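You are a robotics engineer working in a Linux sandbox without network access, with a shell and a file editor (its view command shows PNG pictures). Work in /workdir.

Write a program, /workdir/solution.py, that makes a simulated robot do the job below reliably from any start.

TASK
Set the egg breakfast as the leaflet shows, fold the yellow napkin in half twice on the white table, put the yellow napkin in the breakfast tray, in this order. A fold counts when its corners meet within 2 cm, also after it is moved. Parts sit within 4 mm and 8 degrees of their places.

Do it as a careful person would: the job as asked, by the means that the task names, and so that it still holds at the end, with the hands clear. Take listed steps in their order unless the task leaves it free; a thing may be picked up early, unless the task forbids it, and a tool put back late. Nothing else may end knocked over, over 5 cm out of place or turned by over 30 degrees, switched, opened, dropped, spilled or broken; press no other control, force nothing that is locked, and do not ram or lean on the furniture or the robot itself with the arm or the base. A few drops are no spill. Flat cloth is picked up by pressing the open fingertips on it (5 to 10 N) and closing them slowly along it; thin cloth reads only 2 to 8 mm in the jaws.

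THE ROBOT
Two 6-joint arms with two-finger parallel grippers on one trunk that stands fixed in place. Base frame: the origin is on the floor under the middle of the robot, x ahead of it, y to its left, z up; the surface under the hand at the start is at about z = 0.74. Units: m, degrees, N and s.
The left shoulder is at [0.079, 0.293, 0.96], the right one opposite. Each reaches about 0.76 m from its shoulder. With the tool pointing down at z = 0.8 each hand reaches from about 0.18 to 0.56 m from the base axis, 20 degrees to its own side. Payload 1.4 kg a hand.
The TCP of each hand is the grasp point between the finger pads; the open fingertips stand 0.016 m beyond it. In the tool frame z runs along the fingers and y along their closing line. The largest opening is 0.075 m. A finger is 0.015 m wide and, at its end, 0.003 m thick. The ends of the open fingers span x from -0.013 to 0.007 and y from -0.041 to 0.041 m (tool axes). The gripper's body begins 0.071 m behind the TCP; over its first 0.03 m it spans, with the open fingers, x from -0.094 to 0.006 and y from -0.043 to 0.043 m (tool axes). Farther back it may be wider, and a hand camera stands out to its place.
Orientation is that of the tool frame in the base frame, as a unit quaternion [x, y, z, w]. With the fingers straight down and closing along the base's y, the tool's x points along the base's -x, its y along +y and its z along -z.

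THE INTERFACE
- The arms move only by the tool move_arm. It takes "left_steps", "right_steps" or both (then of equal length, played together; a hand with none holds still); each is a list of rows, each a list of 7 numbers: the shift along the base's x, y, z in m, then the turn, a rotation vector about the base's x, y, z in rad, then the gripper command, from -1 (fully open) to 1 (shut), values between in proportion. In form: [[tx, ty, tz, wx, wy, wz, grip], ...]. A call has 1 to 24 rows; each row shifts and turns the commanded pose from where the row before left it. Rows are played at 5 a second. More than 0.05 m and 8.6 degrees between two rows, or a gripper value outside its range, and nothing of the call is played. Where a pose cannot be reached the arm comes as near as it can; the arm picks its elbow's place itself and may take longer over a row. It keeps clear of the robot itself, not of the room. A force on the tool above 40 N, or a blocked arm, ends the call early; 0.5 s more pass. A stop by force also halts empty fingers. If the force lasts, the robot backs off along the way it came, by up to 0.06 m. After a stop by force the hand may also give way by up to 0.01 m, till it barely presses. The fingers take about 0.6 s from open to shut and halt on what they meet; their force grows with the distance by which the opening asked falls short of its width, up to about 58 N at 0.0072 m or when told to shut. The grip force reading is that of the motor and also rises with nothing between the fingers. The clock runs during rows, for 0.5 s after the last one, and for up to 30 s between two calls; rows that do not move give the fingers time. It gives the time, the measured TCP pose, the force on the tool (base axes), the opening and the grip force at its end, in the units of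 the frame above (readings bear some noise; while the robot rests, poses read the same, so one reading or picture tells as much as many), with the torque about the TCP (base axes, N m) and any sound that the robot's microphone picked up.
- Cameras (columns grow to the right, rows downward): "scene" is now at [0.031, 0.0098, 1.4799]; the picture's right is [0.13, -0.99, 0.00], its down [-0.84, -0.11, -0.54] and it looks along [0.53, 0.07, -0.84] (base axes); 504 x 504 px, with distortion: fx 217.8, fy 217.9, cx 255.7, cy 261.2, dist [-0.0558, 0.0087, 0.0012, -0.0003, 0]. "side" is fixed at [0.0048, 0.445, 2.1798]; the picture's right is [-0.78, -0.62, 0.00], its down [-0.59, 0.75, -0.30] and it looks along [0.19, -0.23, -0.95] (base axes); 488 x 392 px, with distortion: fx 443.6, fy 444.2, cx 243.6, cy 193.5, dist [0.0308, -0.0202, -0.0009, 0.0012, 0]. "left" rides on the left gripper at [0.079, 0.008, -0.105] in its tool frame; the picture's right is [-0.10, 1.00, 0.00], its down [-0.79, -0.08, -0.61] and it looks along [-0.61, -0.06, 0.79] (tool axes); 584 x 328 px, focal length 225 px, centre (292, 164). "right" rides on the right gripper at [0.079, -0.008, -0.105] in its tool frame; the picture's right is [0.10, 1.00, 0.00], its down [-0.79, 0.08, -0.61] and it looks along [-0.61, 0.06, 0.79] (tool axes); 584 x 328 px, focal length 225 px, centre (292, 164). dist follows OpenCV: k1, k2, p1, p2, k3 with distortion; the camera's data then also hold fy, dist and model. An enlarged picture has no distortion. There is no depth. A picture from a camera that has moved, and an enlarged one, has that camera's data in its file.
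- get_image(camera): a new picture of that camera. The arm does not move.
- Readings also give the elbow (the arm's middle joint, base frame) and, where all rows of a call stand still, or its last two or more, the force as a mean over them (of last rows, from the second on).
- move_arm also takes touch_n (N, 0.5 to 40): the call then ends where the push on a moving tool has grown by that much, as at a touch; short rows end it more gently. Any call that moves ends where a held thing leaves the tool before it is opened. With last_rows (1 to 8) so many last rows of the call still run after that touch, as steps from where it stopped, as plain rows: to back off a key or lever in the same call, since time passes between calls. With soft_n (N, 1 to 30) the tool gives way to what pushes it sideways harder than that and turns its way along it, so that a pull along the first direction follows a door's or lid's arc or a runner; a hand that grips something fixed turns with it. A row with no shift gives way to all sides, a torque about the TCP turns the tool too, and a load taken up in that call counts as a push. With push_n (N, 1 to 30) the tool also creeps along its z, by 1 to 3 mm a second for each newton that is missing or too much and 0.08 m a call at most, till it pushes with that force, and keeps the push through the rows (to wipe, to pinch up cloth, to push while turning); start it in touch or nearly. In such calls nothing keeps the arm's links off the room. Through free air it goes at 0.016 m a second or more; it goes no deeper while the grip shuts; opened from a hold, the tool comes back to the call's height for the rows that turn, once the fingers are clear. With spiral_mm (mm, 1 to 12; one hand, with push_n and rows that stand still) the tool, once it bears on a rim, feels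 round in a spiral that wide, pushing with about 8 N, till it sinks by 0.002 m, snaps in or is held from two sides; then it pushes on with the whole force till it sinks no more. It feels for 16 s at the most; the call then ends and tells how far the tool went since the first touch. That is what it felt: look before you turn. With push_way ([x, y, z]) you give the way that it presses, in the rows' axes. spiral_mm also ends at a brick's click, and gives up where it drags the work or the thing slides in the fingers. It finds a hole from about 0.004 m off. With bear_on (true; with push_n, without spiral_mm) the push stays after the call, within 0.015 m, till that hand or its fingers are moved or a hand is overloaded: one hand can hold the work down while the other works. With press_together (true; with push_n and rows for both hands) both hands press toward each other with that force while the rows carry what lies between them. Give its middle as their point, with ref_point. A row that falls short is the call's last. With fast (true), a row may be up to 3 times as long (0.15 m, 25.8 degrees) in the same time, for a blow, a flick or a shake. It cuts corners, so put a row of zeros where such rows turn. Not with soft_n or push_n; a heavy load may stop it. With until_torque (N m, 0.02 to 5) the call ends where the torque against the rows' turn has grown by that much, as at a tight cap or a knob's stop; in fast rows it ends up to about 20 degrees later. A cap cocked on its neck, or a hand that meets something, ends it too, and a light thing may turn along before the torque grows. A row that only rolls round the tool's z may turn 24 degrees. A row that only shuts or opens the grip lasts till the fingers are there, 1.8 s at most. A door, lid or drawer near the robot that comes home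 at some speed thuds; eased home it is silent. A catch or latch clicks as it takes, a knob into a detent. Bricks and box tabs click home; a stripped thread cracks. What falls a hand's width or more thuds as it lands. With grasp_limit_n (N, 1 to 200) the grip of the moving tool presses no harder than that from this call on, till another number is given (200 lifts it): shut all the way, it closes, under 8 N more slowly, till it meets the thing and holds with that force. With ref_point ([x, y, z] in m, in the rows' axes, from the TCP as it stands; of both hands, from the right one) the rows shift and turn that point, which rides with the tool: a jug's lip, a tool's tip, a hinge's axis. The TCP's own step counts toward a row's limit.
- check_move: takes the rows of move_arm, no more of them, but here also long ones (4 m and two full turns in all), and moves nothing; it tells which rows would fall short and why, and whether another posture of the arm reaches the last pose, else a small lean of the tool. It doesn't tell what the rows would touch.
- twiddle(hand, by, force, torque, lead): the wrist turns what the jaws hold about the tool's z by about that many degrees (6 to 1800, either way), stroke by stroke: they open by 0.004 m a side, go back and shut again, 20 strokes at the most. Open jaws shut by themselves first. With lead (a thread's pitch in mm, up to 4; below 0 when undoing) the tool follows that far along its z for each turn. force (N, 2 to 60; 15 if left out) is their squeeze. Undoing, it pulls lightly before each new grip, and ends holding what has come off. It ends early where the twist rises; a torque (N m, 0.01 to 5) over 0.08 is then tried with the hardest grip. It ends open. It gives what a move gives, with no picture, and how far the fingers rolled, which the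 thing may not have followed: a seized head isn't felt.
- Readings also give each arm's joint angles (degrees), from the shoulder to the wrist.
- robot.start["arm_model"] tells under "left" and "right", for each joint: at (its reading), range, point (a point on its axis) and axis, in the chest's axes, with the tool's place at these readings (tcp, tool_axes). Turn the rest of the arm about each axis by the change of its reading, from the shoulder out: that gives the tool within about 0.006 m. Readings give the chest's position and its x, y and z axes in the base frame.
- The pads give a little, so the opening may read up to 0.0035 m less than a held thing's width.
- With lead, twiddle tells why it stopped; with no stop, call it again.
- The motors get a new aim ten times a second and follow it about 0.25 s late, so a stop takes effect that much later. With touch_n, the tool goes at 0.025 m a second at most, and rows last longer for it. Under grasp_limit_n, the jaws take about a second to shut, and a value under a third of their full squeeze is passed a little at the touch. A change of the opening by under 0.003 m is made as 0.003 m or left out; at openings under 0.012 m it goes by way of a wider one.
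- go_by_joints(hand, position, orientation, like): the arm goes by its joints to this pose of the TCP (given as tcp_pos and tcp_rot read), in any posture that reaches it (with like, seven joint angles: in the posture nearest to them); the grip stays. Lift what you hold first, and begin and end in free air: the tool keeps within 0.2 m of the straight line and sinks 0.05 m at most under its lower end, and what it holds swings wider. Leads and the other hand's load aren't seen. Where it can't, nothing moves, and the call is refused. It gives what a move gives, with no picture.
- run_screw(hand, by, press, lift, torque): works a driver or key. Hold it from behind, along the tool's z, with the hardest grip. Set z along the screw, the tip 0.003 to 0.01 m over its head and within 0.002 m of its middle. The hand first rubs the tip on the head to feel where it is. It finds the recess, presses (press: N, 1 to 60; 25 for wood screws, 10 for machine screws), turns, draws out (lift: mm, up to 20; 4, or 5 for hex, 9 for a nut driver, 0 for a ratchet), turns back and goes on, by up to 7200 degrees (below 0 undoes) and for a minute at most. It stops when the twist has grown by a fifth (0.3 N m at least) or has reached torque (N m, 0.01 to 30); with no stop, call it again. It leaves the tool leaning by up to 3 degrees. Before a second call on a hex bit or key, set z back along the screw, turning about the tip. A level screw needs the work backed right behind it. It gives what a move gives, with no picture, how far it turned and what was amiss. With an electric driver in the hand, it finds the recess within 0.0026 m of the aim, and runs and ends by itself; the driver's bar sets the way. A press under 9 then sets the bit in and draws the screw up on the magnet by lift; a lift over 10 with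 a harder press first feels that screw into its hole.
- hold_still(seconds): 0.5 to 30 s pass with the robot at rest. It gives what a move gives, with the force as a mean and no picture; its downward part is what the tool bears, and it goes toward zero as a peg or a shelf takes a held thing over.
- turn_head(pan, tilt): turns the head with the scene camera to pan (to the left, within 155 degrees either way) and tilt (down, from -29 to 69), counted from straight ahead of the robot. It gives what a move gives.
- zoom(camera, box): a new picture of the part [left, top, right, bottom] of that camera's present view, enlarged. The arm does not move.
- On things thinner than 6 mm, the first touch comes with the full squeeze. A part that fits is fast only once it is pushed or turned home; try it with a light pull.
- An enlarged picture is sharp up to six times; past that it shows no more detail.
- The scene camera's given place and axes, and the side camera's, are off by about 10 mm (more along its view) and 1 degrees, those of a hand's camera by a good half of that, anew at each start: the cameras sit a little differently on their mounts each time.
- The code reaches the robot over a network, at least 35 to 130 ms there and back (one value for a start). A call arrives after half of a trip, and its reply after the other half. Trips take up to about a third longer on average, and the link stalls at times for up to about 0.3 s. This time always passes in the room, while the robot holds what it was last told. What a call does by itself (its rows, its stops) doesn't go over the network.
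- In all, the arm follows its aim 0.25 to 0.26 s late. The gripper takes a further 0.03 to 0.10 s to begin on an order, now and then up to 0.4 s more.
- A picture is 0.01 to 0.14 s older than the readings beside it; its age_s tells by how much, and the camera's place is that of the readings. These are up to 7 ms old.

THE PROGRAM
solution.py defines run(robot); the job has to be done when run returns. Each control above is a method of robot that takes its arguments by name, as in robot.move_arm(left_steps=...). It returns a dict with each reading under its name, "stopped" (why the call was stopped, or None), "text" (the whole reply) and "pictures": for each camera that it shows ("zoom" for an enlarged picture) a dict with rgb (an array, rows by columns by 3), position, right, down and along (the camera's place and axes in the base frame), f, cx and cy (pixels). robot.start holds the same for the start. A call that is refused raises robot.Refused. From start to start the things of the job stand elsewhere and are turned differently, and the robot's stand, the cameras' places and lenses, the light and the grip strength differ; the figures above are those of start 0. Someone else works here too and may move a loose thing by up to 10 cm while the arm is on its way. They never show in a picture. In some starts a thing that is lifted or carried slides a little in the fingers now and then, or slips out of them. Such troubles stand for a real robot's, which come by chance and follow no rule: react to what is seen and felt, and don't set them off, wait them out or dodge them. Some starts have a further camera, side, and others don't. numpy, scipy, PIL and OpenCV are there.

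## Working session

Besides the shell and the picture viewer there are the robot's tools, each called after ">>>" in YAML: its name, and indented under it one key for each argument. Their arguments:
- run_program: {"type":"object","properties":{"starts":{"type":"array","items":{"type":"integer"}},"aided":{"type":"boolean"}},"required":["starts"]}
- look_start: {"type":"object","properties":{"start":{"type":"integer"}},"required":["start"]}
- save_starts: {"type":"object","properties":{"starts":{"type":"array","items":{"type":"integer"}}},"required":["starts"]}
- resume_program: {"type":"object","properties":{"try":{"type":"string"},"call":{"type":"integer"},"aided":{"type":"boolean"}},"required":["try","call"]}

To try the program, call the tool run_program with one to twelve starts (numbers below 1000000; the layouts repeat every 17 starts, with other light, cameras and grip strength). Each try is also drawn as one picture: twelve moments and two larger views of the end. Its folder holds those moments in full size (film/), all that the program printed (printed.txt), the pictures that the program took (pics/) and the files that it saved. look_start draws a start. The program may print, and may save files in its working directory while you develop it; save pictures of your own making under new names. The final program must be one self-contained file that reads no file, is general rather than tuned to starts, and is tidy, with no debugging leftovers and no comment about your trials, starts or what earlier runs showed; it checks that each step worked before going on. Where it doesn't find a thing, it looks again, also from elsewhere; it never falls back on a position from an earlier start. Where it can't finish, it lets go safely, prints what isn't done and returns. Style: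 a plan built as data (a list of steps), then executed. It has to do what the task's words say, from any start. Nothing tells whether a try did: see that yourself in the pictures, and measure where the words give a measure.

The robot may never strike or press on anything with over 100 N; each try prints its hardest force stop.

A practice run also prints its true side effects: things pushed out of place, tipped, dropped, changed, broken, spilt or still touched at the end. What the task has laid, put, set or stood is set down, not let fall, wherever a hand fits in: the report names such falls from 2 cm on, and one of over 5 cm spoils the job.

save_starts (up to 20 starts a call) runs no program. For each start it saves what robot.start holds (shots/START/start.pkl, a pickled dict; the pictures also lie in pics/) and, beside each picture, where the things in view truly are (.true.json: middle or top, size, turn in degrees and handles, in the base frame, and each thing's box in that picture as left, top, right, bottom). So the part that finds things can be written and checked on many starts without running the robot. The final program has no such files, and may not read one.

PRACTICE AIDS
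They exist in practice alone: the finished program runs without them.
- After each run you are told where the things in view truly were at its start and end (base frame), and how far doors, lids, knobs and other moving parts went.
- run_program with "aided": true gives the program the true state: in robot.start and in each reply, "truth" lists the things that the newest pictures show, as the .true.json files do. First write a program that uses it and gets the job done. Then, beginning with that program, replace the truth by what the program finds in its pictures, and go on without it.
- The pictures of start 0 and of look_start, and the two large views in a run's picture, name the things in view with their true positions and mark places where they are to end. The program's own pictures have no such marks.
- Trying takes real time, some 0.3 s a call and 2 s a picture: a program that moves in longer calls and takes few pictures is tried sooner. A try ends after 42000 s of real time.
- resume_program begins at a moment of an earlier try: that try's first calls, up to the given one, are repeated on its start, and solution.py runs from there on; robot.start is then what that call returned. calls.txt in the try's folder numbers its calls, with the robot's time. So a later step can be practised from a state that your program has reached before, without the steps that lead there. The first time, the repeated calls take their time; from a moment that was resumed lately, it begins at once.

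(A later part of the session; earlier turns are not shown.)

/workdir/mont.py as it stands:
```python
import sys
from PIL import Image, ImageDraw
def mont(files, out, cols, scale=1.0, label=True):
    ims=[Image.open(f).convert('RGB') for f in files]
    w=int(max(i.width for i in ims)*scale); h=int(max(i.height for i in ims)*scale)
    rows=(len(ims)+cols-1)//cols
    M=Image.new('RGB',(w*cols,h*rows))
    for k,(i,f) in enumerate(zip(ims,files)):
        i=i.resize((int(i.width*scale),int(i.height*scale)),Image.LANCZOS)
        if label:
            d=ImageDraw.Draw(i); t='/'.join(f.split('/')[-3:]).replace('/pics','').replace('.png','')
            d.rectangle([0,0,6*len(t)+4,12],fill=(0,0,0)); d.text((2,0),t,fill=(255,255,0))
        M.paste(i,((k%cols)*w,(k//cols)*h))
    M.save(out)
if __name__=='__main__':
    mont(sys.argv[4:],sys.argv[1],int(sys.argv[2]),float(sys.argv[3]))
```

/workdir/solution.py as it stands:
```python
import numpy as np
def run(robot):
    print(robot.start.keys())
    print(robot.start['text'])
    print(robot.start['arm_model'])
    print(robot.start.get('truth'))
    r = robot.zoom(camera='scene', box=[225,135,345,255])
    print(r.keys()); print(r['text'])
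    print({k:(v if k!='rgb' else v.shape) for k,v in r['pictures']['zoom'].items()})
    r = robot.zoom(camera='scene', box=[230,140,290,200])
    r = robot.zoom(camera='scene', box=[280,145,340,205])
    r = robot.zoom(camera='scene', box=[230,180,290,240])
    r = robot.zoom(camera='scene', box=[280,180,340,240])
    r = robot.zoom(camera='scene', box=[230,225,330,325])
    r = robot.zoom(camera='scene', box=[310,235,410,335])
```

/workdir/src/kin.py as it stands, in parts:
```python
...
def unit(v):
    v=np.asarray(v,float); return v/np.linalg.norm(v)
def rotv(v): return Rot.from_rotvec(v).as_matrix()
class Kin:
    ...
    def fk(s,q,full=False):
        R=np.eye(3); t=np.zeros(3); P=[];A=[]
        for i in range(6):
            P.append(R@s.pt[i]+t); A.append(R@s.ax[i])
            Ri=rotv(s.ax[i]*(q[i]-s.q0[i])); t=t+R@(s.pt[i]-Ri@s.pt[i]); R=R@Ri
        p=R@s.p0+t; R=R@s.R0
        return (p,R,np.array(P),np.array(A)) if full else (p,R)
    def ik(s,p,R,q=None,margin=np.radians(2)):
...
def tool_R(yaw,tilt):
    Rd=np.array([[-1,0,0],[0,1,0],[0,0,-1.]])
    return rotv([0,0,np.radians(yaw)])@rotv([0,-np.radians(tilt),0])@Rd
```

```bash
cd /workdir; cat > src/exp_base.py <<'EOF'
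import time, pickle
np.set_printoptions(precision=4,suppress=True,linewidth=200)
class H:
    def __init__(s,robot):
        s.r=robot; s.last=robot.start; s.log=[]
        s.cmd={h:s.pose(h) for h in('left','right')}
        s.grip={'left':-1.,'right':-1.}
    def pose(s,h):
        return np.array(s.last[h+'_tcp_pos']),Rot.from_quat(s.last[h+'_tcp_rot']).as_matrix()
    def call(s,name,**k):
        t=time.time(); r=getattr(s.r,name)(**k)
        if 'left_tcp_pos' in r: s.last=r
        s.log.append((name,k,{a:(b if a!='pictures' else {c:{x:y for x,y in d.items() if x!='rgb'} for c,d in b.items()}) for a,b in r.items()}))
        s.dt=time.time()-t
        return r
    def save(s): pickle.dump(s.log,open('log.pkl','wb'))
    def go(s,step=0.04,ang=7,n=None,hold=0,grip=None,show=True,kw={},**tg):
        N=1
        for h,(p,R) in tg.items():
            p0,R0=s.cmd[h]
            N=max(N,int(np.ceil(np.linalg.norm(np.array(p)-p0)/step)),int(np.ceil(np.degrees(Rot.from_matrix(R@R0.T).magnitude())/ang)))
        N=n or N
        rows={}
        for h,(p,R) in tg.items():
            p0,R0=s.cmd[h]
            g0=s.grip[h]; g1=g0 if grip is None else grip
            rows[h+'_steps']=[[*((np.array(p)-p0)/N),*(Rot.from_matrix(R@R0.T).as_rotvec()/N),g0+(g1-g0)*(i+1)/N] for i in range(N)]+[[0]*6+[g1]]*hold
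            s.cmd[h]=(np.array(p,float),R); s.grip[h]=g1
        for i in range(0,N+hold,24):
            r=s.call('move_arm',**{k:[[float(x) for x in row] for row in v[i:i+24]] for k,v in rows.items()},**kw)
            if r['stopped']: break
        if show:
            for h in tg: s.show(h,r)
        return r
    def show(s,h,r):
        p,R=s.pose(h)
        print(f"t={r['t']:.1f} dt={s.dt:.1f} {h[0]} p",p,'err',np.round((p-s.cmd[h][0])*1000,1),np.round(np.degrees(Rot.from_matrix(R@s.cmd[h][1].T).as_rotvec()),1),'F',r[h+'_wrist_force'],'gap',r[h+'_finger_gap'],r[h+'_gripper_force'],r['stopped'] or '',list(r.get('pictures',{})))
def thing(r,name):
    return [t for t in r['truth'] if t['name']==name]
EOF
cat > src/e1.py <<'EOF'
def run(robot):
    h=H(robot)
    r=h.go(left=([0.25,0.55,0.98],tool_R(45,0)))
    print(r['text']); print(r.keys())
    r=h.call('get_image',camera='scene'); print(r.keys(), r['text'],h.dt)
    r=h.go(right=([0.40,-0.26,0.92],tool_R(0,10)))
    r=h.go(right=h.cmd['right'])
    r=h.go(right=h.cmd['right'],hold=4)
    r=h.call('get_image',camera='right'); print(h.dt)
    r=h.call('zoom',camera='right',box=[200,60,400,260]); print(r['text'],h.dt,r['pictures']['zoom']['rgb'].shape)
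    r=h.call('zoom',camera='right',box=[0,0,292,164]); print(r['text'],h.dt,r['pictures']['zoom']['rgb'].shape)
    r=h.call('zoom',camera='scene',box=[200,200,400,300]); print(r['text'],h.dt,r['pictures']['zoom']['rgb'].shape)
    for p,yaw,tilt in [([0.40,-0.1,0.90],30,0),([0.45,-0.05,0.88],30,20),([0.5,-0.05,0.85],30,40),([0.5,-0.05,0.85],0,20),([0.45,-0.05,0.85],-30,20),([0.45,-0.05,0.85],90,0),([0.42,-0.1,0.85],0,0),([0.55,-0.02,0.82],30,35)]:
        r=h.go(right=(p,tool_R(yaw,tilt)),hold=2)
        r=h.call('get_image',camera='right')
    for i in range(6):
        r=h.go(right=(h.cmd['right'][0]+[0.001,0,0],h.cmd['right'][1]),hold=1)
    for i in range(6):
        r=h.go(right=(h.cmd['right'][0]+[0,0.001,0],h.cmd['right'][1]),hold=1)
    for i in range(6):
        r=h.go(right=(h.cmd['right'][0]+[0,-0.001,0],h.cmd['right'][1]),hold=1)
    for i in range(6):
        r=h.go(right=(h.cmd['right'][0]+[0,0,0.002],h.cmd['right'][1]),hold=1)
    r=h.call('check_move',right_steps=[[0.3,0,0,0,0,0,-1]]); print(r)
    h.save()
EOF
cat src/kin.py src/exp_base.py src/e1.py > solution.py
```

```text
(no output)
```

>>> run_program:
  starts: [0]
  aided: true

```text
start 0: the program ran to its end; ended at 55 s after 50 calls; force stops 0; side effects: none; picture: runs/003_start0/film.png
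truly, at the start (base frame, m): breakfast tray middle [0.46, -0.02, 0.751], turned -96.0 degrees; egg cup middle [0.412, -0.222, 0.765], turned -91.0 degrees; brown boiled egg middle [0.511, -0.377, 0.768], turned -163.0 degrees; egg cup middle [0.43, -0.41, 0.761], turned 118.0 degrees; white boiled egg middle [0.487, -0.223, 0.776], turned -91.0 degrees; salt shaker middle [0.562, -0.225, 0.772], turned -91.0 degrees; pepper shaker middle [0.561, -0.292, 0.772], turned -91.0 degrees; wooden egg spoon middle [0.331, -0.255, 0.756], turned -91.0 degrees; yellow napkin middle [0.44, 0.292, 0.742], its own corners [[0.619, 0.116, 0.74], [0.619, 0.469, 0.74], [0.259, 0.466, 0.74], [0.259, 0.116, 0.74]], 100% lying open; white table top [0.596, -0.19, 0.74], turned 90.0 degrees; breakfast tray top [0.403, -0.014, 0.746], turned -96.0 degrees; egg cup tray middle [0.436, -0.257, 0.748], turned -91.0 degrees
truly, at the end (base frame, m): breakfast tray middle [0.46, -0.02, 0.751], turned -96.0 degrees; egg cup middle [0.412, -0.222, 0.765], turned -91.0 degrees; brown boiled egg middle [0.511, -0.377, 0.768], turned -163.0 degrees; egg cup middle [0.43, -0.41, 0.761], turned 118.0 degrees; white boiled egg middle [0.487, -0.223, 0.776], turned -91.0 degrees; salt shaker middle [0.562, -0.225, 0.772], turned -91.0 degrees; pepper shaker middle [0.561, -0.292, 0.772], turned -91.0 degrees; wooden egg spoon middle [0.331, -0.255, 0.756], turned -91.0 degrees; yellow napkin middle [0.44, 0.292, 0.742], its own corners [[0.619, 0.116, 0.74], [0.619, 0.469, 0.74], [0.259, 0.466, 0.74], [0.259, 0.116, 0.74]], 100% lying open; white table top [0.596, -0.19, 0.74], turned 90.0 degrees; breakfast tray top [0.403, -0.014, 0.746], turned -96.0 degrees; leaflet middle [0.8, 0.016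, 0.873], turned -98.0 degrees; egg cup tray middle [0.436, -0.257, 0.748], turned -91.0 degrees
.5558 -0.0204  0.8228] err [-0.2 -0.4 -7.2] [-0.3  0.3 -0.3] F [0.0, 0.7, -1.6] gap 0.075 0.1  []
t=55.0 dt=1.9 r p [ 0.5548 -0.0214  0.8225] err [-1.2 -1.4 -9.5] [-0.4  0.6 -0.3] F [0.0, 0.0, -2.6] gap 0.075 0.0  []
{'stopped': None, 'text': 'right hand would fall short: row 1 (row 1: the arm is stretched; short by 0.234 m and 0.0 degrees; no clear posture reaches the last pose from here)', 'right hand would fall short': 'row 1 (row 1: the arm is stretched; short by 0.234 m and 0.0 degrees; no clear posture reaches the last pose from here)', 'truth': [{'name': 'breakfast tray', 'centre': [0.46, -0.02, 0.751], 'size': [0.24, 0.344, 0.022], 'yaw': -96.0, 'tilt': 0, 'foot_top_z': [0.74, 0.762]}, {'name': 'egg cup', 'centre': [0.412, -0.222, 0.765], 'size': [0.047, 0.047, 0.042], 'yaw': -91.0, 'tilt': 0, 'foot_top_z': [0.744, 0.786]}, {'name': 'brown boiled egg', 'centre': [0.511, -0.377, 0.768], 'size': [0.042, 0.042, 0.057], 'yaw': -163.0, 'tilt': 0, 'foot_top_z': [0.74, 0.797]}, {'name': 'egg cup', 'centre': [0.43, -0.41, 0.761], 'size': [0.047, 0.047, 0.042], 'yaw': 118.0, 'tilt': 0, 'foot_top_z': [0.74, 0.782]}, {'name': 'white boiled egg', 'centre': [0.487, -0.223, 0.776], 'size': [0.042, 0.042, 0.057], 'yaw': -91.0, 'tilt': 0, 'foot_top_z': [0.748, 0.804]}, {'name': 'salt shaker', 'centre': [0.562, -0.225, 0.772], 'size': [0.032, 0.032, 0.056], 'yaw': -91.0, 'tilt': 0, 'foot_top_z': [0.744, 0.8]}, {'name': 'pepper shaker', 'centre': [0.561, -0.292, 0.772], 'size': [0.032, 0.032, 0.056], 'yaw': -91.0, 'tilt': 0, 'foot_top_z': [0.744, 0.8]}, {'name': 'wooden egg spoon', 'centre': [0.331, -0.255, 0.756], 'size': [0.113, 0.023, 0.007], 'yaw': -91.0, 'tilt': 0, 'foot_top_z': [0.753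, 0.76]}, {'name': 'yellow napkin', 'centre': [0.44, 0.292, 0.742], 'corners': [[0.259, 0.466, 0.74], [0.259, 0.116, 0.74], [0.619, 0.116, 0.74], [0.619, 0.469, 0.74]], 'top_z': 0.758, 'own_corners': [[0.619, 0.116, 0.74], [0.619, 0.469, 0.74], [0.259, 0.466, 0.74], [0.259, 0.116, 0.74]], 'lies_open': 1.0}, {'name': 'white table', 'top': [0.596, -0.19, 0.74], 'size': [1.4, 0.68], 'yaw': 90.0}, {'name': 'breakfast tray', 'top': [0.403, -0.014, 0.746], 'size': [0.224, 0.214], 'yaw': -96.0}, {'name': 'leaflet', 'centre': [0.8, 0.016, 0.873], 'size': [0.42, 0.193, 0.265], 'yaw': -98.0, 'tilt': 0, 'foot_top_z': [0.74, 1.005]}, {'name': 'egg cup tray', 'centre': [0.436, -0.257, 0.748], 'size': [0.138, 0.32, 0.016], 'yaw': -91.0, 'tilt': 0, 'foot_top_z': [0.74, 0.756]}], 'pictures': {}}
```

```bash
cd /workdir; d=$(ls -d runs/* | tail -1); cut -c1-260 $d/printed.txt; ls $d $d/pics | tr '\n' ' '
```

```text
t=2.6 dt=4.4 l p [0.2498 0.5488 0.9805] err [-0.2 -1.2  0.5] [ 0.4 -0.2  0. ] F [-2.7, -5.5, -2.3] gap 0.075 0.0  []
t: 2.6
left_tcp_pos: [0.2498, 0.5488, 0.9805]
left_tcp_rot: [-0.383, 0.924, 0.003, 0.003]
left_wrist_force: [-2.7, -5.5, -2.3]
left_torque: [0.08, -0.04, 0.02]
left_finger_gap: 0.075
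left_gripper_force: 0.0
left_joint angles: [-51.6, 18.2, 0.0, 83.2, 78.1, 90.1, -6.5]
left_elbow: [0.1241, 0.3798, 1.2109]
right_tcp_pos: [0.2612, -0.4628, 1.0133]
right_tcp_rot: [0.001, 1.0, -0.006, 0.001]
right_wrist_force: [0.2, -0.1, 0.2]
right_torque: [0.0, 0.02, 0.02]
right_finger_gap: 0.075
right_gripper_force: 0.0
right_joint angles: [-33.3, 4.8, 0.0, 92.0, 82.7, 90.5, -33.2]
right_elbow: [0.095, -0.3231, 1.223]
left joints allow a turn about the tool's z of: [110.0, -130.0]
chest position: [0.0001, 0.0, 0.9599]
chest axes: [[1.0, 0.0001, 0.0], [-0.0001, 1.0, 0.0], [0.0, 0.0, 1.0]]
head pan, tilt: [7.3, 57.4]
dict_keys(['stopped', 'text', 't', 'left_tcp_pos', 'left_tcp_rot', 'left_wrist_force', 'left_torque', 'left_finger_gap', 'left_gripper_force', 'left_joint angles', 'left_elbow', 'right_tcp_pos', 'right_tcp_rot', 'right_wrist_force', 'right_torque', 'right_fing
dict_keys(['stopped', 'text', 'taken', 'truth', 'pictures']) taken 1.2100841999053955
t=4.8 dt=3.6 r p [ 0.3952 -0.2637  0.9226] err [-4.8 -3.7  2.6] [0.2 0.4 0. ] F [-1.9, -1.8, -0.1] gap 0.075 0.1  []
t=5.7 dt=1.5 r p [ 0.3958 -0.2628  0.922 ] err [-4.2 -2.8  2. ] [0.3 0.4 0.1] F [-4.1, -0.5, -1.7] gap 0.075 0.0  []
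t=7.3 dt=2.9 r p [ 0.3959 -0.2627  0.922 ] err [-4.1 -2.7  2. ] [0.3 0.4 0.1] F [-4.9, -1.4, 0.0] gap 0.075 0.0  []
0.9145393371582031
1.64 times; it has an f, cx and cy of its own 0.9449539184570312 (328, 584, 3)
2.00 times; it has an f, cx and cy of its own 0.7039847373962402 (328, 584, 3)
2.46 times; it has an f, cx and cy of its own 1.311591625213623 (504, 504, 3)
t=10.0 dt=3.6 r p [ 0.3992 -0.1021  0.9018] err [-0.8 -2.1  1.8] [ 0.1 -0.8 -0.9] F [-6.7, -3.8, -1.4] gap 0.075 0.2  []
t=11.8 dt=2.8 r p [ 0.4492 -0.0508  0.8722] err [-0.8 -0.8 -7.8] [-0.7  1.2  0.1] F [6.4, 3.8, -0.2] gap 0.075 0.1  []
t=13.6 dt=2.9 r p [ 0.4979 -0.049   0.8446] err [-2.1  1.  -5.4] [-0.8  0.9 -0.4] F [5.6, 2.9, -1.3] gap 0.075 0.0  []
t=16.0 dt=4.2 r p [ 0.5004 -0.0505  0.8546] err [ 0.4 -0.5  4.6] [ 0.6 -0.3  0.3] F [-3.7, -2.2, -0.5] gap 0.075 0.1  []
t=18.2 dt=3.8 r p [ 0.4511 -0.05    0.8452] err [ 1.1  0.  -4.8] [0.1 0.8 0.4] F [4.8, 3.8, -0.3] gap 0.075 0.1  []
t=23.1 dt=10.1 r p [ 0.4521 -0.0518  0.8537] err [ 2.1 -1.8  3.7] [-0.  -0.5 -0.6] F [-6.3, -4.9, 0.3] gap 0.075 0.0  []
t=26.9 dt=10.7 r p [ 0.4176 -0.0993  0.845 ] err [-2.4  0.7 -5. ] [-0.5  0.7  0.7] F [5.7, 3.3, -0.5] gap 0.075 0.0  []
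t=29.5 dt=7.4 r p [ 0.5514 -0.0227  0.8272] err [ 1.4 -2.7  7.2] [ 0.2 -0.1 -0.8] F [-1.8, -1.2, 1.2] gap 0.075 0.0  []
t=30.7 dt=2.3 r p [ 0.5519 -0.0227  0.8248] err [ 0.9 -2.7  4.8] [ 0.  -0.3 -0.6] F [-2.0, -0.9, 0.9] gap 0.075 0.2  []
t=31.7 dt=2.8 r p [ 0.5519 -0.0228  0.8246] err [-0.1 -2.8  4.6] [ 0.  -0.1 -0.6] F [-5.2, -3.3, 1.5] gap 0.075 0.1  []
t=32.8 dt=1.9 r p [ 0.5525 -0.0225  0.8235] err [-0.5 -2.5  3.5] [ 0.  -0.1 -0.6] F [-6.6, -4.4, 0.9] gap 0.075 0.0  []
t=33.9 dt=2.0 r p [ 0.5547 -0.0214  0.8234] err [ 0.7 -1.4  3.4] [ 0.2 -0.4 -0.6] F [-5.9, -3.4, -0.8] gap 0.075 0.1  []
t=34.9 dt=1.9 r p [ 0.5564 -0.0213  0.8237] err [ 1.4 -1.3  3.7] [ 0.1 -0.5 -0.6] F [-6.4, -3.2, 0.0] gap 0.075 0.1  []
t=36.0 dt=2.5 r p [ 0.5576 -0.021   0.824 ] err [ 1.6 -1.   4. ] [ 0.3 -0.7 -0.6] F [-7.4, -4.9, -0.2] gap 0.075 0.1  []
t=37.0 dt=2.1 r p [ 0.5575 -0.0191  0.8247] err [ 1.5 -0.1  4.7] [ 0.2 -0.7 -0.5] F [-2.8, -2.0, 1.0] gap 0.075 0.1  []
t=38.1 dt=1.9 r p [ 0.5575 -0.019   0.8245] err [ 1.5 -1.   4.5] [ 0.2 -0.7 -0.5] F [-6.4, -3.7, 0.4] gap 0.075 0.1  []
t=39.1 dt=1.8 r p [ 0.5575 -0.0188  0.8246] err [ 1.5 -1.8  4.6] [ 0.2 -0.7 -0.5] F [-6.4, -5.2, 0.1] gap 0.075 0.1  []
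t=40.2 dt=1.8 r p [ 0.5582 -0.0183  0.8247] err [ 2.2 -2.3  4.7] [ 0.2 -0.7 -0.5] F [-6.3, -4.0, -0.1] gap 0.075 0.0  []
t=41.2 dt=2.9 r p [ 0.5587 -0.0173  0.8243] err [ 2.7 -2.3  4.3] [ 0.2 -0.7 -0.4] F [-6.6, -3.5, 0.4] gap 0.075 0.2  []
t=42.3 dt=2.6 r p [ 0.5586 -0.016   0.8245] err [ 2.6 -2.   4.5] [ 0.2 -0.7 -0.2] F [-6.7, -4.4, 0.3] gap 0.075 0.0  []
t=43.3 dt=2.2 r p [ 0.5586 -0.016   0.8246] err [ 2.6 -1.   4.6] [ 0.2 -0.7 -0.2] F [-6.9, -3.1, -0.9] gap 0.075 0.1  []
t=44.4 dt=2.3 r p [ 0.5589 -0.0163  0.8248] err [ 2.9 -0.3  4.8] [ 0.2 -0.7 -0.4] F [-1.1, -0.4, 0.4] gap 0.075 0.0  []
t=45.5 dt=2.9 r p [ 0.5588 -0.0163  0.8246] err [2.8 0.7 4.6] [ 0.2 -0.7 -0.4] F [-2.0, -0.4, 1.8] gap 0.075 0.0  []
t=46.6 dt=3.2 r p [ 0.5591 -0.0171  0.825 ] err [3.1 0.9 5. ] [ 0.2 -0.7 -0.4] F [-0.7, -1.0, -0.5] gap 0.075 0.1  []
t=47.7 dt=2.2 r p [ 0.5595 -0.0176  0.8249] err [3.5 1.4 4.9] [ 0.2 -0.7 -0.5] F [2.5, 1.4, 1.4] gap 0.075 0.0  []
t=48.7 dt=2.7 r p [ 0.559  -0.0181  0.824 ] err [3.  1.9 4. ] [ 0.2 -0.6 -0.3] F [6.8, 3.7, 0.5] gap 0.075 0.0  []
t=49.8 dt=3.4 r p [ 0.5591 -0.0186  0.8237] err [3.1 1.4 1.7] [ 0.1 -0.5 -0.4] F [2.6, 2.2, -0.5] gap 0.075 0.0  []
t=50.8 dt=3.1 r p [ 0.559  -0.0186  0.8238] err [ 3.   1.4 -0.2] [ 0.1 -0.5 -0.4] F [3.3, 1.1, 0.5] gap 0.075 0.1  []
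t=51.9 dt=3.0 r p [ 0.5578 -0.0189  0.8234] err [ 1.8  1.1 -2.6] [-0.1 -0.3 -0.3] F [0.2, 1.2, -1.3] gap 0.075 0.0  []
t=52.9 dt=1.9 r p [ 0.5564 -0.0201  0.8228] err [ 0.4 -0.1 -5.2] [-0.2  0.3 -0.3] F [-0.9, 0.1, -0.7] gap 0.075 0.1  []
t=54.0 dt=2.0 r p [ 0.5558 -0.0204  0.8228] err [-0.2 -0.4 -7.2] [-0.3  0.3 -0.3] F [0.0, 0.7, -1.6] gap 0.075 0.1  []
t=55.0 dt=1.9 r p [ 0.5548 -0.0214  0.8225] err [-1.2 -1.4 -9.5] [-0.4  0.6 -0.3] F [0.0, 0.0, -2.6] gap 0.075 0.0  []
{'stopped': None, 'text': 'right hand would fall short: row 1 (row 1: the arm is stretched; short by 0.234 m and 0.0 degrees; no clear posture reaches the last pose from here)', 'right hand would fall short': 'row 1 (row 1: the arm is stretched; short by 0.234
runs/003_start0: calls.txt film film.png log.pkl pics printed.txt solution.py  runs/003_start0/pics: 000_left.json 000_left.png 000_right.json 000_right.png 000_scene.json 000_scene.png 000_side.json 000_side.png 002_scene.json 002_scene.png 006_right.json 006_right.png 007_zoom.json 007_zoom.png 008_zoom.json 008_zoom.png 010_zoom.json 010_zoom.png 012_right.json 012_right.png 014_right.json 014_right.png 017_right.json 017_right.png 019_right.json 019_right.png 021_right.json 021_right.png 024_right.json 024_right.png 026_right.json 026_right.png 029_right.json 029_right.png 
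```

```bash
cd /workdir; d=runs/003_start0/pics; python3 mont.py tmp/m.png 3 0.9 $d/{006,012,014,017,019,021,024,026,029}_right.png; cat runs/003_start0/calls.txt | head -12 | cut -c1-200
```

```text
1 2.6 s move_arm
2 2.8 s get_image
3 4.8 s move_arm
4 5.7 s move_arm
5 7.3 s move_arm
6 7.5 s get_image
7 7.6 s zoom
8 7.8 s zoom
9 7.9 s zoom
10 10.0 s move_arm
11 10.1 s get_image
12 11.8 s move_arm
```

View /workdir/tmp/m.png

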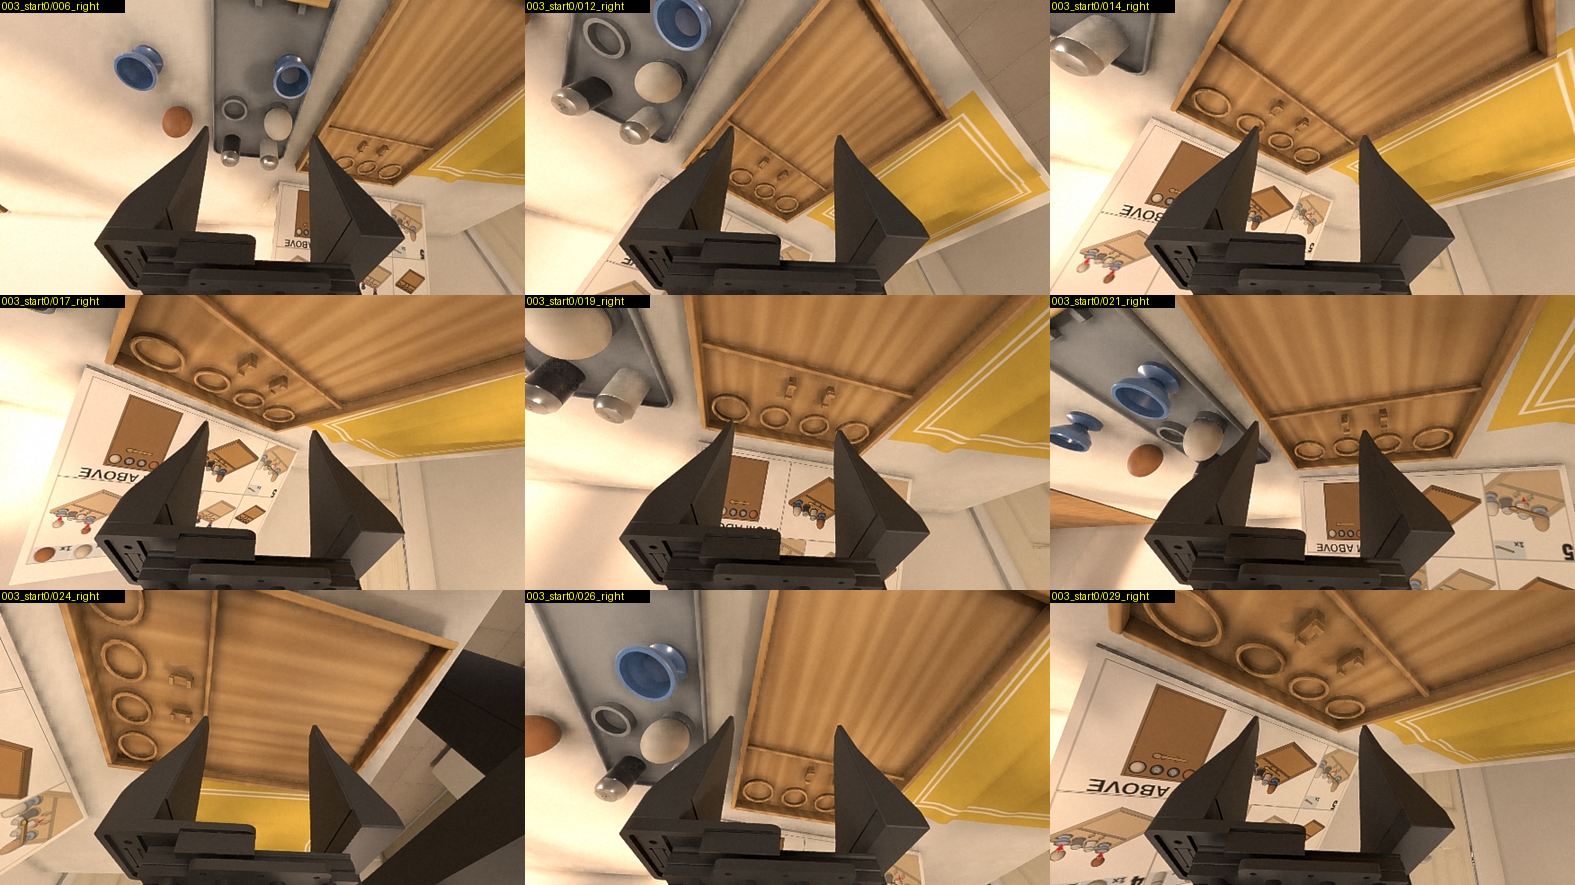

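```bash
cd /workdir
python3 - <<'EOF'
import sys; sys.path.insert(0,'src')
from kin import *
import pickle
np.set_printoptions(precision=2,suppress=True,linewidth=200)
d=pickle.load(open('shots/0/start.pkl','rb'))
k=Kin(d['arm_model']['right'],np.array([0,0,.96]))
L=pickle.load(open('runs/003_start0/log.pkl','rb'))
p=np.array(d['right_tcp_pos']);R=Rot.from_quat(d['right_tcp_rot']).as_matrix()
qp=k.q0
for n,a,r in L:
    if n=='move_arm' and 'right_steps' in a:
        for row in a['right_steps']:
            p=p+row[:3]; R=rotv(row[3:6])@R
        q=np.radians(np.array(r['right_joint angles'])[[0,1,3,4,5,6]])
        qc,ok=k.ik(p,R,q)
        print(np.degrees(q),'cmd-q',np.degrees(qc-q),'moved',np.degrees(q-qp)); qp=q
EOF
cat > src/e2.py <<'EOF'
def zoom_at(h,cam,p,half):
    c=h.r.start['pictures'][cam]
    d=np.array(p)-c['position']; z=d@c['along']
    u=c['cx']+c['f']*(d@c['right'])/z; v=c['cy']+c['f']*(d@c['down'])/z; w=half*c['f']/z
    return h.call('zoom',camera=cam,box=[int(u-w),int(v-w),int(u+w),int(v+w)])
def Rm(x,z):
    x=unit(x);z=unit(z); return np.array([x,np.cross(z,x),z]).T
def run(robot):
    h=H(robot)
    h.go(left=([0.25,0.55,0.98],tool_R(45,0)))
    p=np.array([0.42,0.05,1.05])
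    for R in (Rm([0,0,-1],[0,1,0]),rotv([0,np.radians(-45),0])@Rm([0,0,-1],[0,1,0]),rotv([0,np.radians(45),0])@Rm([0,0,-1],[0,1,0])):
        h.go(right=(p,R),hold=2)
        zoom_at(h,'scene',p-0.08*R[:,2],0.13)
        zoom_at(h,'side',p-0.08*R[:,2],0.13)
    h.call('get_image',camera='right')
    for g in (-0.5,0,0.5,1):
        h.go(right=(p,R),grip=g,hold=3)
        h.call('get_image',camera='right')
    zoom_at(h,'scene',p-0.08*R[:,2],0.13)
    zoom_at(h,'side',p-0.08*R[:,2],0.13)
    h.save()
EOF
cat src/kin.py src/exp_base.py src/e2.py > solution.py
```

```text
[ 5.8 15.8 98.6 55.9 90.8  5.7] cmd-q [ 0.64  1.01 -0.59 -0.66  0.31  0.64] moved [ 39.24  11.05   6.56 -26.85   0.27  38.94]
[ 5.9 16.  98.6 55.7 90.7  5.8] cmd-q [ 0.54  0.81 -0.59 -0.46  0.41  0.54] moved [ 0.1  0.2  0.  -0.2 -0.1  0.1]
[ 5.9 16.  98.6 55.7 90.7  5.8] cmd-q [ 0.54  0.81 -0.59 -0.46  0.41  0.54] moved [0. 0. 0. 0. 0. 0.]
[30.3 38.1 71.4 69.8 90.3  1.1] cmd-q [ 0.11  1.21 -1.5   0.98 -0.31 -0.69] moved [ 24.4  22.1 -27.2  14.1  -0.4  -4.7]
[32.7 37.6 78.9 44.9 90.8  2.5] cmd-q [ 0.05 -1.47  0.69 -0.59  0.14  0.08] moved [  2.4  -0.5   7.5 -24.9   0.5   1.4]
[29.9 33.7 98.4  9.  90.4  0.1] cmd-q [-0.36 -0.88  0.78 -1.   -0.69 -0.47] moved [ -2.8  -3.9  19.5 -35.9  -0.4  -2.4]
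[30.3 48.7 63.7 49.5 99.5 28.5] cmd-q [ 0.19  0.93 -0.67  0.41  0.49  0.45] moved [  0.4  15.  -34.7  40.5   9.1  28.4]
[ 34.1  43.9  73.7  53.9 107.3  62.4] cmd-q [ 0.29 -1.04  0.75 -0.14  0.65  0.57] moved [ 3.8 -4.8 10.   4.4  7.8 33.9]
[ 36.8  54.9  52.9  71.8  90.4 -52.6] cmd-q [ 0.21  0.37  0.15 -0.12 -0.4  -0.39] moved [   2.7   11.   -20.8   17.9  -16.9 -115. ]
[26.7 45.4 72.3 63.1 90.1 26. ] cmd-q [-0.37 -0.84  0.14 -0.09 -0.1   0.33] moved [-10.1  -9.5  19.4  -8.7  -0.3  78.6]
[29.5 50.2 72.2 22.5 90.2  0.3] cmd-q [ 0.21  0.68  0.23 -0.81 -0.37 -0.54] moved [  2.8   4.8  -0.1 -40.6   0.1 -25.7]
[29.5 50.5 72.2 22.2 90.2  0.1] cmd-q [ 0.15  0.59 -0.16 -0.33 -0.4  -0.38] moved [ 0.   0.3  0.  -0.3  0.  -0.2]
[29.4 50.5 72.2 22.2 90.1  0.1] cmd-q [ 0.2   0.8  -0.54 -0.16 -0.33 -0.43] moved [-0.1  0.   0.   0.  -0.1  0. ]
[29.4 50.8 71.9 22.2 90.1  0. ] cmd-q [ 0.14  0.71 -0.63  0.02 -0.36 -0.38] moved [ 0.   0.3 -0.3  0.   0.  -0.1]
[29.4 51.1 71.3 22.2 90.1  0. ] cmd-q [ 0.09  0.62 -0.43  0.21 -0.4  -0.42] moved [ 0.   0.3 -0.6  0.   0.   0. ]
[29.3 51.3 70.9 22.2 90.  -0.2] cmd-q [ 0.13  0.63 -0.43  0.39 -0.33 -0.27] moved [-0.1  0.2 -0.4  0.  -0.1 -0.2]
[29.3 51.6 70.5 22.3 90.  -0.2] cmd-q [ 0.07  0.55 -0.43  0.48 -0.36 -0.31] moved [ 0.   0.3 -0.4  0.1  0.   0. ]
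[29.5 51.6 70.2 22.4 90.1 -0.1] cmd-q [-0.03  0.67 -0.35  0.48 -0.4  -0.33] moved [ 0.2  0.  -0.3  0.1  0.1  0.1]
[29.5 51.7 70.2 22.4 90.1 -0.1] cmd-q [ 0.07  0.69 -0.58  0.58 -0.35 -0.25] moved [0.  0.1 0.  0.  0.  0. ]
[29.5 51.7 70.1 22.5 90.1 -0.1] cmd-q [ 0.17  0.81 -0.7   0.59 -0.29 -0.17] moved [ 0.   0.  -0.1  0.1  0.   0. ]
[29.5 51.9 69.6 22.7 90.1 -0.1] cmd-q [ 0.26  0.74 -0.44  0.5  -0.23 -0.09] moved [ 0.   0.2 -0.5  0.2  0.   0. ]
[29.6 52.1 69.4 22.7 90.1 -0.1] cmd-q [ 0.26  0.66 -0.48  0.61 -0.18 -0.01] moved [ 0.1  0.2 -0.2  0.   0.   0. ]
[29.7 52.3 69.1 23.  90.1 -0.1] cmd-q [ 0.26  0.59 -0.42  0.43 -0.12  0.06] moved [ 0.1  0.2 -0.3  0.3  0.   0. ]
[29.7 52.3 69.  23.  90.1 -0.1] cmd-q [ 0.16  0.47 -0.09  0.32 -0.18 -0.01] moved [ 0.   0.  -0.1  0.   0.   0. ]
[29.7 52.2 69.  23.  90.1 -0.1] cmd-q [ 0.06  0.44  0.14  0.22 -0.24 -0.09] moved [ 0.  -0.1  0.   0.   0.   0. ]
[29.7 52.3 69.  23.  90.1 -0.1] cmd-q [-0.03  0.22  0.36  0.12 -0.29 -0.17] moved [0.  0.1 0.  0.  0.  0. ]
[29.6 52.3 69.  23.  90.  -0.2] cmd-q [-0.03  0.1   0.59  0.02 -0.25 -0.15] moved [-0.1  0.   0.   0.  -0.1 -0.1]
[29.5 52.3 69.1 23.  90.  -0.2] cmd-q [-0.03 -0.02  0.71 -0.09 -0.3  -0.23] moved [-0.1  0.   0.1  0.   0.   0. ]
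[29.5 52.2 69.2 23.  90.  -0.3] cmd-q [-0.12 -0.04  0.84 -0.19 -0.36 -0.21] moved [ 0.  -0.1  0.1  0.   0.  -0.1]
[29.4 52.2 69.2 23.  90.  -0.3] cmd-q [-0.02 -0.2   0.67  0.14 -0.36 -0.21] moved [-0.1  0.   0.   0.   0.   0. ]
[29.4 52.2 69.2 23.  90.  -0.3] cmd-q [-0.02 -0.36  0.5   0.47 -0.36 -0.21] moved [0. 0. 0. 0. 0. 0.]
[29.5 52.2 69.2 23.4 90.  -0.3] cmd-q [-0.12 -0.52  0.32  0.41 -0.36 -0.21] moved [0.1 0.  0.  0.4 0.  0. ]
[29.4 52.2 69.2 23.9 90.  -0.3] cmd-q [-0.02 -0.68  0.14  0.25 -0.36 -0.21] moved [-0.1  0.   0.   0.5  0.   0. ]
[29.4 52.2 69.2 24.1 89.9 -0.3] cmd-q [-0.02 -0.84 -0.04  0.38 -0.26 -0.21] moved [ 0.   0.   0.   0.2 -0.1  0. ]
[29.4 52.2 69.2 24.3 89.9 -0.3] cmd-q [-0.02 -1.01 -0.21  0.52 -0.26 -0.21] moved [0.  0.  0.  0.2 0.  0. ]
```

>>> run_program:
  starts: [0]

```text
start 0: the program ran to its end; ended at 22 s after 21 calls; force stops 0; side effects: none; picture: runs/004_start0/film.png
truly, at the start (base frame, m): breakfast tray middle [0.46, -0.02, 0.751], turned -96.0 degrees; egg cup middle [0.412, -0.222, 0.765], turned -91.0 degrees; brown boiled egg middle [0.511, -0.377, 0.768], turned -163.0 degrees; egg cup middle [0.43, -0.41, 0.761], turned 118.0 degrees; white boiled egg middle [0.487, -0.223, 0.776], turned -91.0 degrees; salt shaker middle [0.562, -0.225, 0.772], turned -91.0 degrees; pepper shaker middle [0.561, -0.292, 0.772], turned -91.0 degrees; wooden egg spoon middle [0.331, -0.255, 0.756], turned -91.0 degrees; yellow napkin middle [0.44, 0.292, 0.742], its own corners [[0.619, 0.116, 0.74], [0.619, 0.469, 0.74], [0.259, 0.466, 0.74], [0.259, 0.116, 0.74]], 100% lying open; white table top [0.596, -0.19, 0.74], turned 90.0 degrees; breakfast tray top [0.403, -0.014, 0.746], turned -96.0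 degrees; egg cup tray middle [0.436, -0.257, 0.748], turned -91.0 degrees
truly, at the end (base frame, m): breakfast tray middle [0.46, -0.02, 0.751], turned -96.0 degrees; egg cup middle [0.412, -0.222, 0.765], turned -91.0 degrees; brown boiled egg middle [0.511, -0.377, 0.768], turned -163.0 degrees; egg cup middle [0.43, -0.41, 0.761], turned 118.0 degrees; white boiled egg middle [0.487, -0.223, 0.776], turned -91.0 degrees; salt shaker middle [0.562, -0.225, 0.772], turned -91.0 degrees; pepper shaker middle [0.561, -0.292, 0.772], turned -91.0 degrees; wooden egg spoon middle [0.331, -0.255, 0.756], turned -91.0 degrees; yellow napkin middle [0.44, 0.292, 0.742], its own corners [[0.619, 0.116, 0.74], [0.619, 0.469, 0.74], [0.259, 0.466, 0.74], [0.259, 0.116, 0.74]], 100% lying open; white table top [0.596, -0.19, 0.74], turned 90.0 degrees; breakfast tray top [0.403, -0.014, 0.746], turned -96.0 degrees; egg cup tray middle [0.436, -0.257, 0.748], turned -91.0 degrees; leaflet middle [0.8, 0.016, 0.873], turned -98.0 degrees
t=2.6 dt=5.8 l p [0.2501 0.5478 0.9805] err [ 0.1 -2.2  0.5] [ 0.1  0.  -0.1] F [-3.4, -6.4, -3.4] gap 0.075 0.0  []
t=7.3 dt=10.0 r p [0.4184 0.0452 1.0466] err [-1.6 -4.8 -3.4] [-0.   0.  -0.7] F [-4.3, -2.3, 0.5] gap 0.075 0.0  []
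t=10.1 dt=6.0 r p [0.4213 0.0493 1.044 ] err [ 1.3 -0.7 -6. ] [-0.5  1.3  0.4] F [4.8, 1.7, -1.1] gap 0.075 0.1  []
t=14.0 dt=10.5 r p [0.4161 0.0507 1.0522] err [-3.9  0.7  2.2] [ 0.1 -1.  -0.1] F [-4.9, -1.3, -0.2] gap 0.075 0.0  []
t=16.1 dt=3.6 r p [0.4165 0.05   1.0521] err [-3.5  0.   2.1] [ 0.1 -0.6 -0.1] F [-4.1, -1.8, -0.2] gap 0.0561 0.0  []
t=17.9 dt=5.1 r p [0.4167 0.05   1.0521] err [-3.3  0.   2.1] [ 0.1 -0.6 -0.1] F [-2.7, -1.4, -0.3] gap 0.0381 0.1  []
t=19.8 dt=4.4 r p [0.4168 0.0499 1.0521] err [-3.2 -0.1  2.1] [ 0.1 -0.6 -0.1] F [-2.5, -1.1, 1.1] gap 0.0189 0.2  []
t=21.6 dt=5.0 r p [0.4169 0.0499 1.0521] err [-3.1 -0.1  2.1] [ 0.1 -0.6 -0.1] F [-1.9, -1.0, 1.0] gap 0.0 44.3  []
```

```bash
cd /workdir; d=$(ls -d runs/* | tail -1); ls $d/pics/*.png | tr '\n' ' '; python3 mont.py tmp/m.png 4 0.85 $d/pics/*zoom.png
```

```text
runs/004_start0/pics/000_left.png runs/004_start0/pics/000_right.png runs/004_start0/pics/000_scene.png runs/004_start0/pics/000_side.png runs/004_start0/pics/004_zoom.png runs/004_start0/pics/005_zoom.png runs/004_start0/pics/007_zoom.png runs/004_start0/pics/008_zoom.png runs/004_start0/pics/011_zoom.png runs/004_start0/pics/012_zoom.png runs/004_start0/pics/013_right.png runs/004_start0/pics/015_right.png runs/004_start0/pics/017_right.png runs/004_start0/pics/020_right.png runs/004_start0/pics/022_right.png runs/004_start0/pics/023_zoom.png runs/004_start0/pics/024_zoom.png 
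```

View /workdir/tmp/m.png

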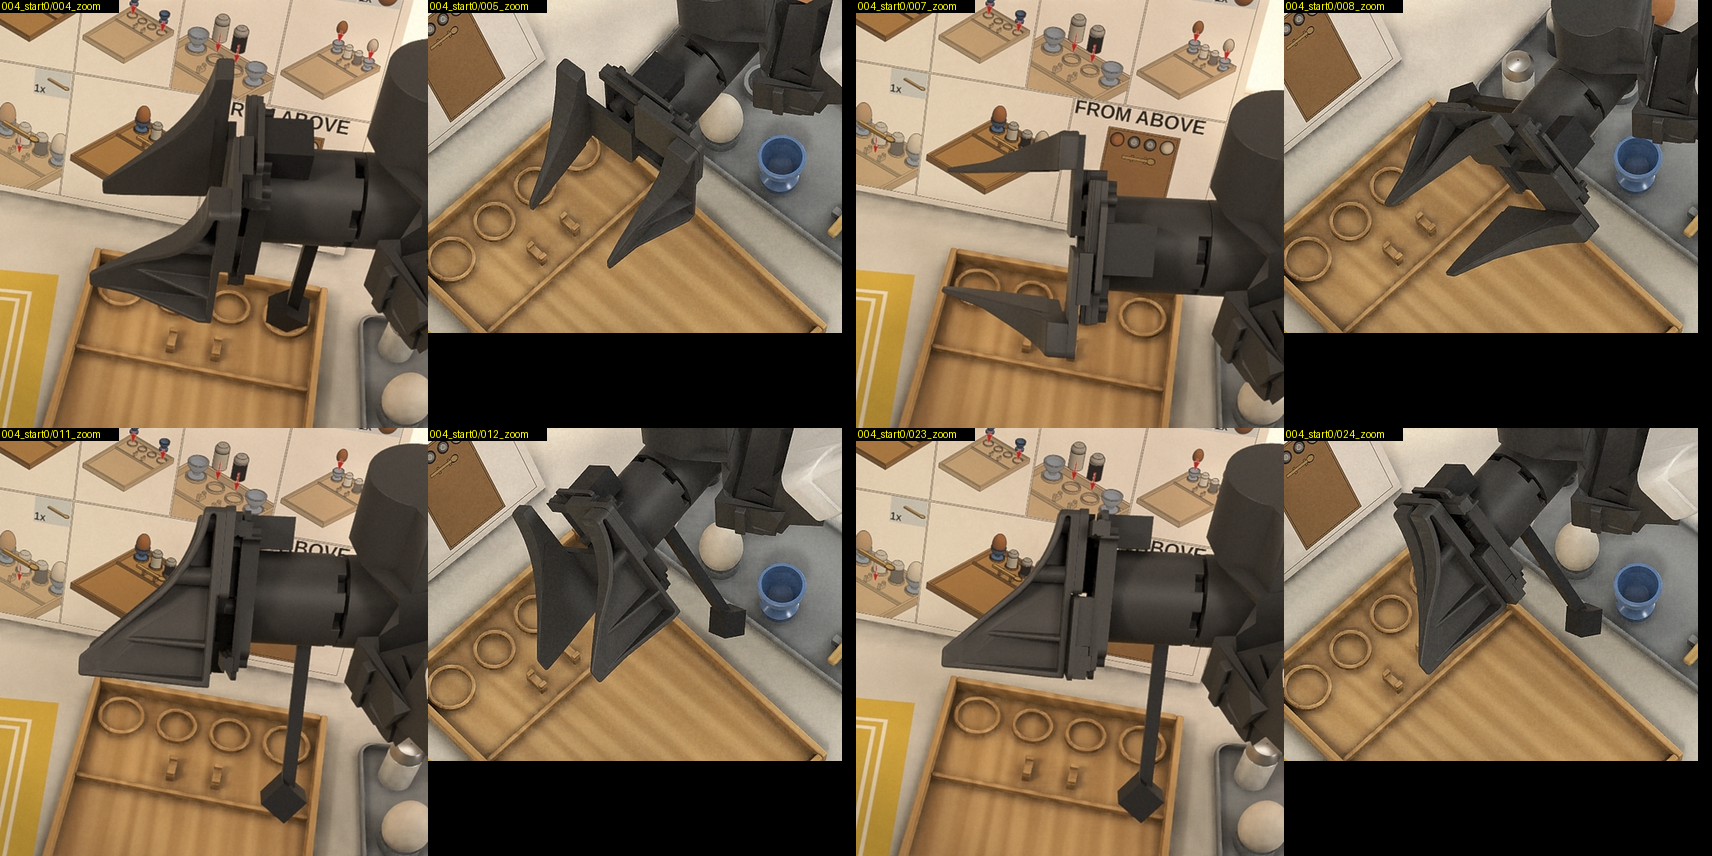

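```bash
cd /workdir; python3 - <<'EOF'
import sys; sys.path.insert(0,'src')
from kin import *
import pickle
np.set_printoptions(precision=3,suppress=True,linewidth=200)
d=pickle.load(open('shots/0/start.pkl','rb'))
k=Kin(d['arm_model']['right'],np.array([0,0,.96]))
X=[];Y=[]
for run in ('003','004'):
  L=pickle.load(open(f'runs/{run}_start0/log.pkl','rb'))
  p=np.array(d['right_tcp_pos']);R=Rot.from_quat(d['right_tcp_rot']).as_matrix()
  for n,a,r in L:
    if n=='move_arm' and 'right_steps' in a:
        for row in a['right_steps']:
            p=p+row[:3]; R=rotv(row[3:6])@R
        q=np.radians(np.array(r['right_joint angles'])[[0,1,3,4,5,6]])
        qc,ok=k.ik(p,R,q)
        pc,Rc,P,A=k.fk(q,True); J=np.vstack([np.cross(A,pc-P).T,A.T])
        X.append(qc-q);Y.append(-J.T@np.r_[r['right_wrist_force'],r['right_torque']])
X=np.array(X);Y=np.array(Y)
for i in range(6):
    c=np.polyfit(X[:,i],Y[:,i],1); print(i,c,np.std(Y[:,i]-np.polyval(c,X[:,i])),np.abs(Y[:,i]).max())
EOF
cat >> src/exp_base.py <<'EOF'
def project(c,p):
    d=np.array(p)-c['position']; z=d@c['along']
    return c['cx']+c['f']*(d@c['right'])/z, c['cy']+c['f']*(d@c['down'])/z, z
def zoom_at(h,cam,p,half):
    c=h.r.start['pictures'][cam] if cam not in h.__dict__ else h.__dict__[cam]
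    u,v,z=project(c,p); w=half*c['f']/z
    return h.call('zoom',camera=cam,box=[int(max(0,u-w)),int(max(0,v-w)),int(u+w),int(v+w)])
def nap(r):
    t=thing(r,'yellow napkin')
    if t: print('   napkin',{k:v for k,v in t[0].items() if k not in('name','box','corners')})
    return t[0] if t else None
def resync(h,hand):
    h.cmd[hand]=h.pose(hand)
EOF
cat > src/e3.py <<'EOF'
def pinch(h,hand,p,R,gap,n=8,force=7):
    g=1-2*gap/0.075
    h.go(**{hand:(np.r_[p[:2],0.80],R)},grip=g)
    h.go(**{hand:(np.r_[p[:2],0.768],R)},hold=1)
    r=h.call('move_arm',**{hand+'_steps':[[0,0,0,0,0,0,g]]*10},push_n=force); h.show(hand,r); print(r['text'].split('head pan')[-1])
    h.call('get_image',camera=hand)
    r=h.call('move_arm',**{hand+'_steps':[[0,0,0,0,0,0,g+(1-g)*(i+1)/n] for i in range(n)]+[[0,0,0,0,0,0,1]]*2},push_n=force); h.show(hand,r)
    h.grip[hand]=1.; resync(h,hand)
    h.call('get_image',camera=hand)
def run(robot):
    h=H(robot)
    h.go(left=([0.285,0.435,0.85],tool_R(0,0)),right=([0.33,-0.1,0.92],tool_R(20,10)))
    h.go(right=([0.285,0.147,0.85],tool_R(20,15)))
    pinch(h,'left',np.array([0.285,0.435]),tool_R(0,0),0.045)
    pinch(h,'right',np.array([0.285,0.147]),tool_R(20,15),0.045)
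    def both(x,z,tl,tr,yr):
        h.go(left=([x,0.44,z],tool_R(0,tl)),right=([x,0.142,z],tool_R(yr,tr)),step=0.02)
        r=zoom_at(h,'side',[0.42,0.29,0.78],0.27); nap(r)
    both(0.285,0.82,0,15,20)
    h.call('get_image',camera='left');h.call('get_image',camera='right')
    both(0.29,0.93,0,25,30)
    zoom_at(h,'scene',[0.42,0.29,0.78],0.3)
    h.call('get_image',camera='left');h.call('get_image',camera='right')
    both(0.39,0.87,15,35,35)
    both(0.46,0.775,30,38,35)
    h.call('get_image',camera='left');h.call('get_image',camera='right')
    h.go(left=h.cmd['left'],right=h.cmd['right'],grip=0,n=4)
    both(0.48,0.86,30,38,35)
    h.go(left=([0.25,0.55,0.98],tool_R(45,0)),right=([0.33,-0.2,0.95],tool_R(20,10)))
    nap(zoom_at(h,'scene',[0.42,0.29,0.78],0.27))
    h.save()
EOF
cat src/kin.py src/exp_base.py src/e3.py > solution.py
```

```text
0 [43.437 -0.052] 0.3624347229113934 1.216111750358552
1 [-7.312 -0.16 ] 0.7294489182125122 1.4822963211567854
2 [84.383 -0.314] 1.046722438557832 2.6671527005854503
3 [-56.994  -0.327] 0.9651376197006791 1.9163836349845775
4 [-13.793  -0.019] 0.24527206684474892 0.8150664144932928
5 [ 2.765 -0.034] 0.07827185034782186 0.324639150554345
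```

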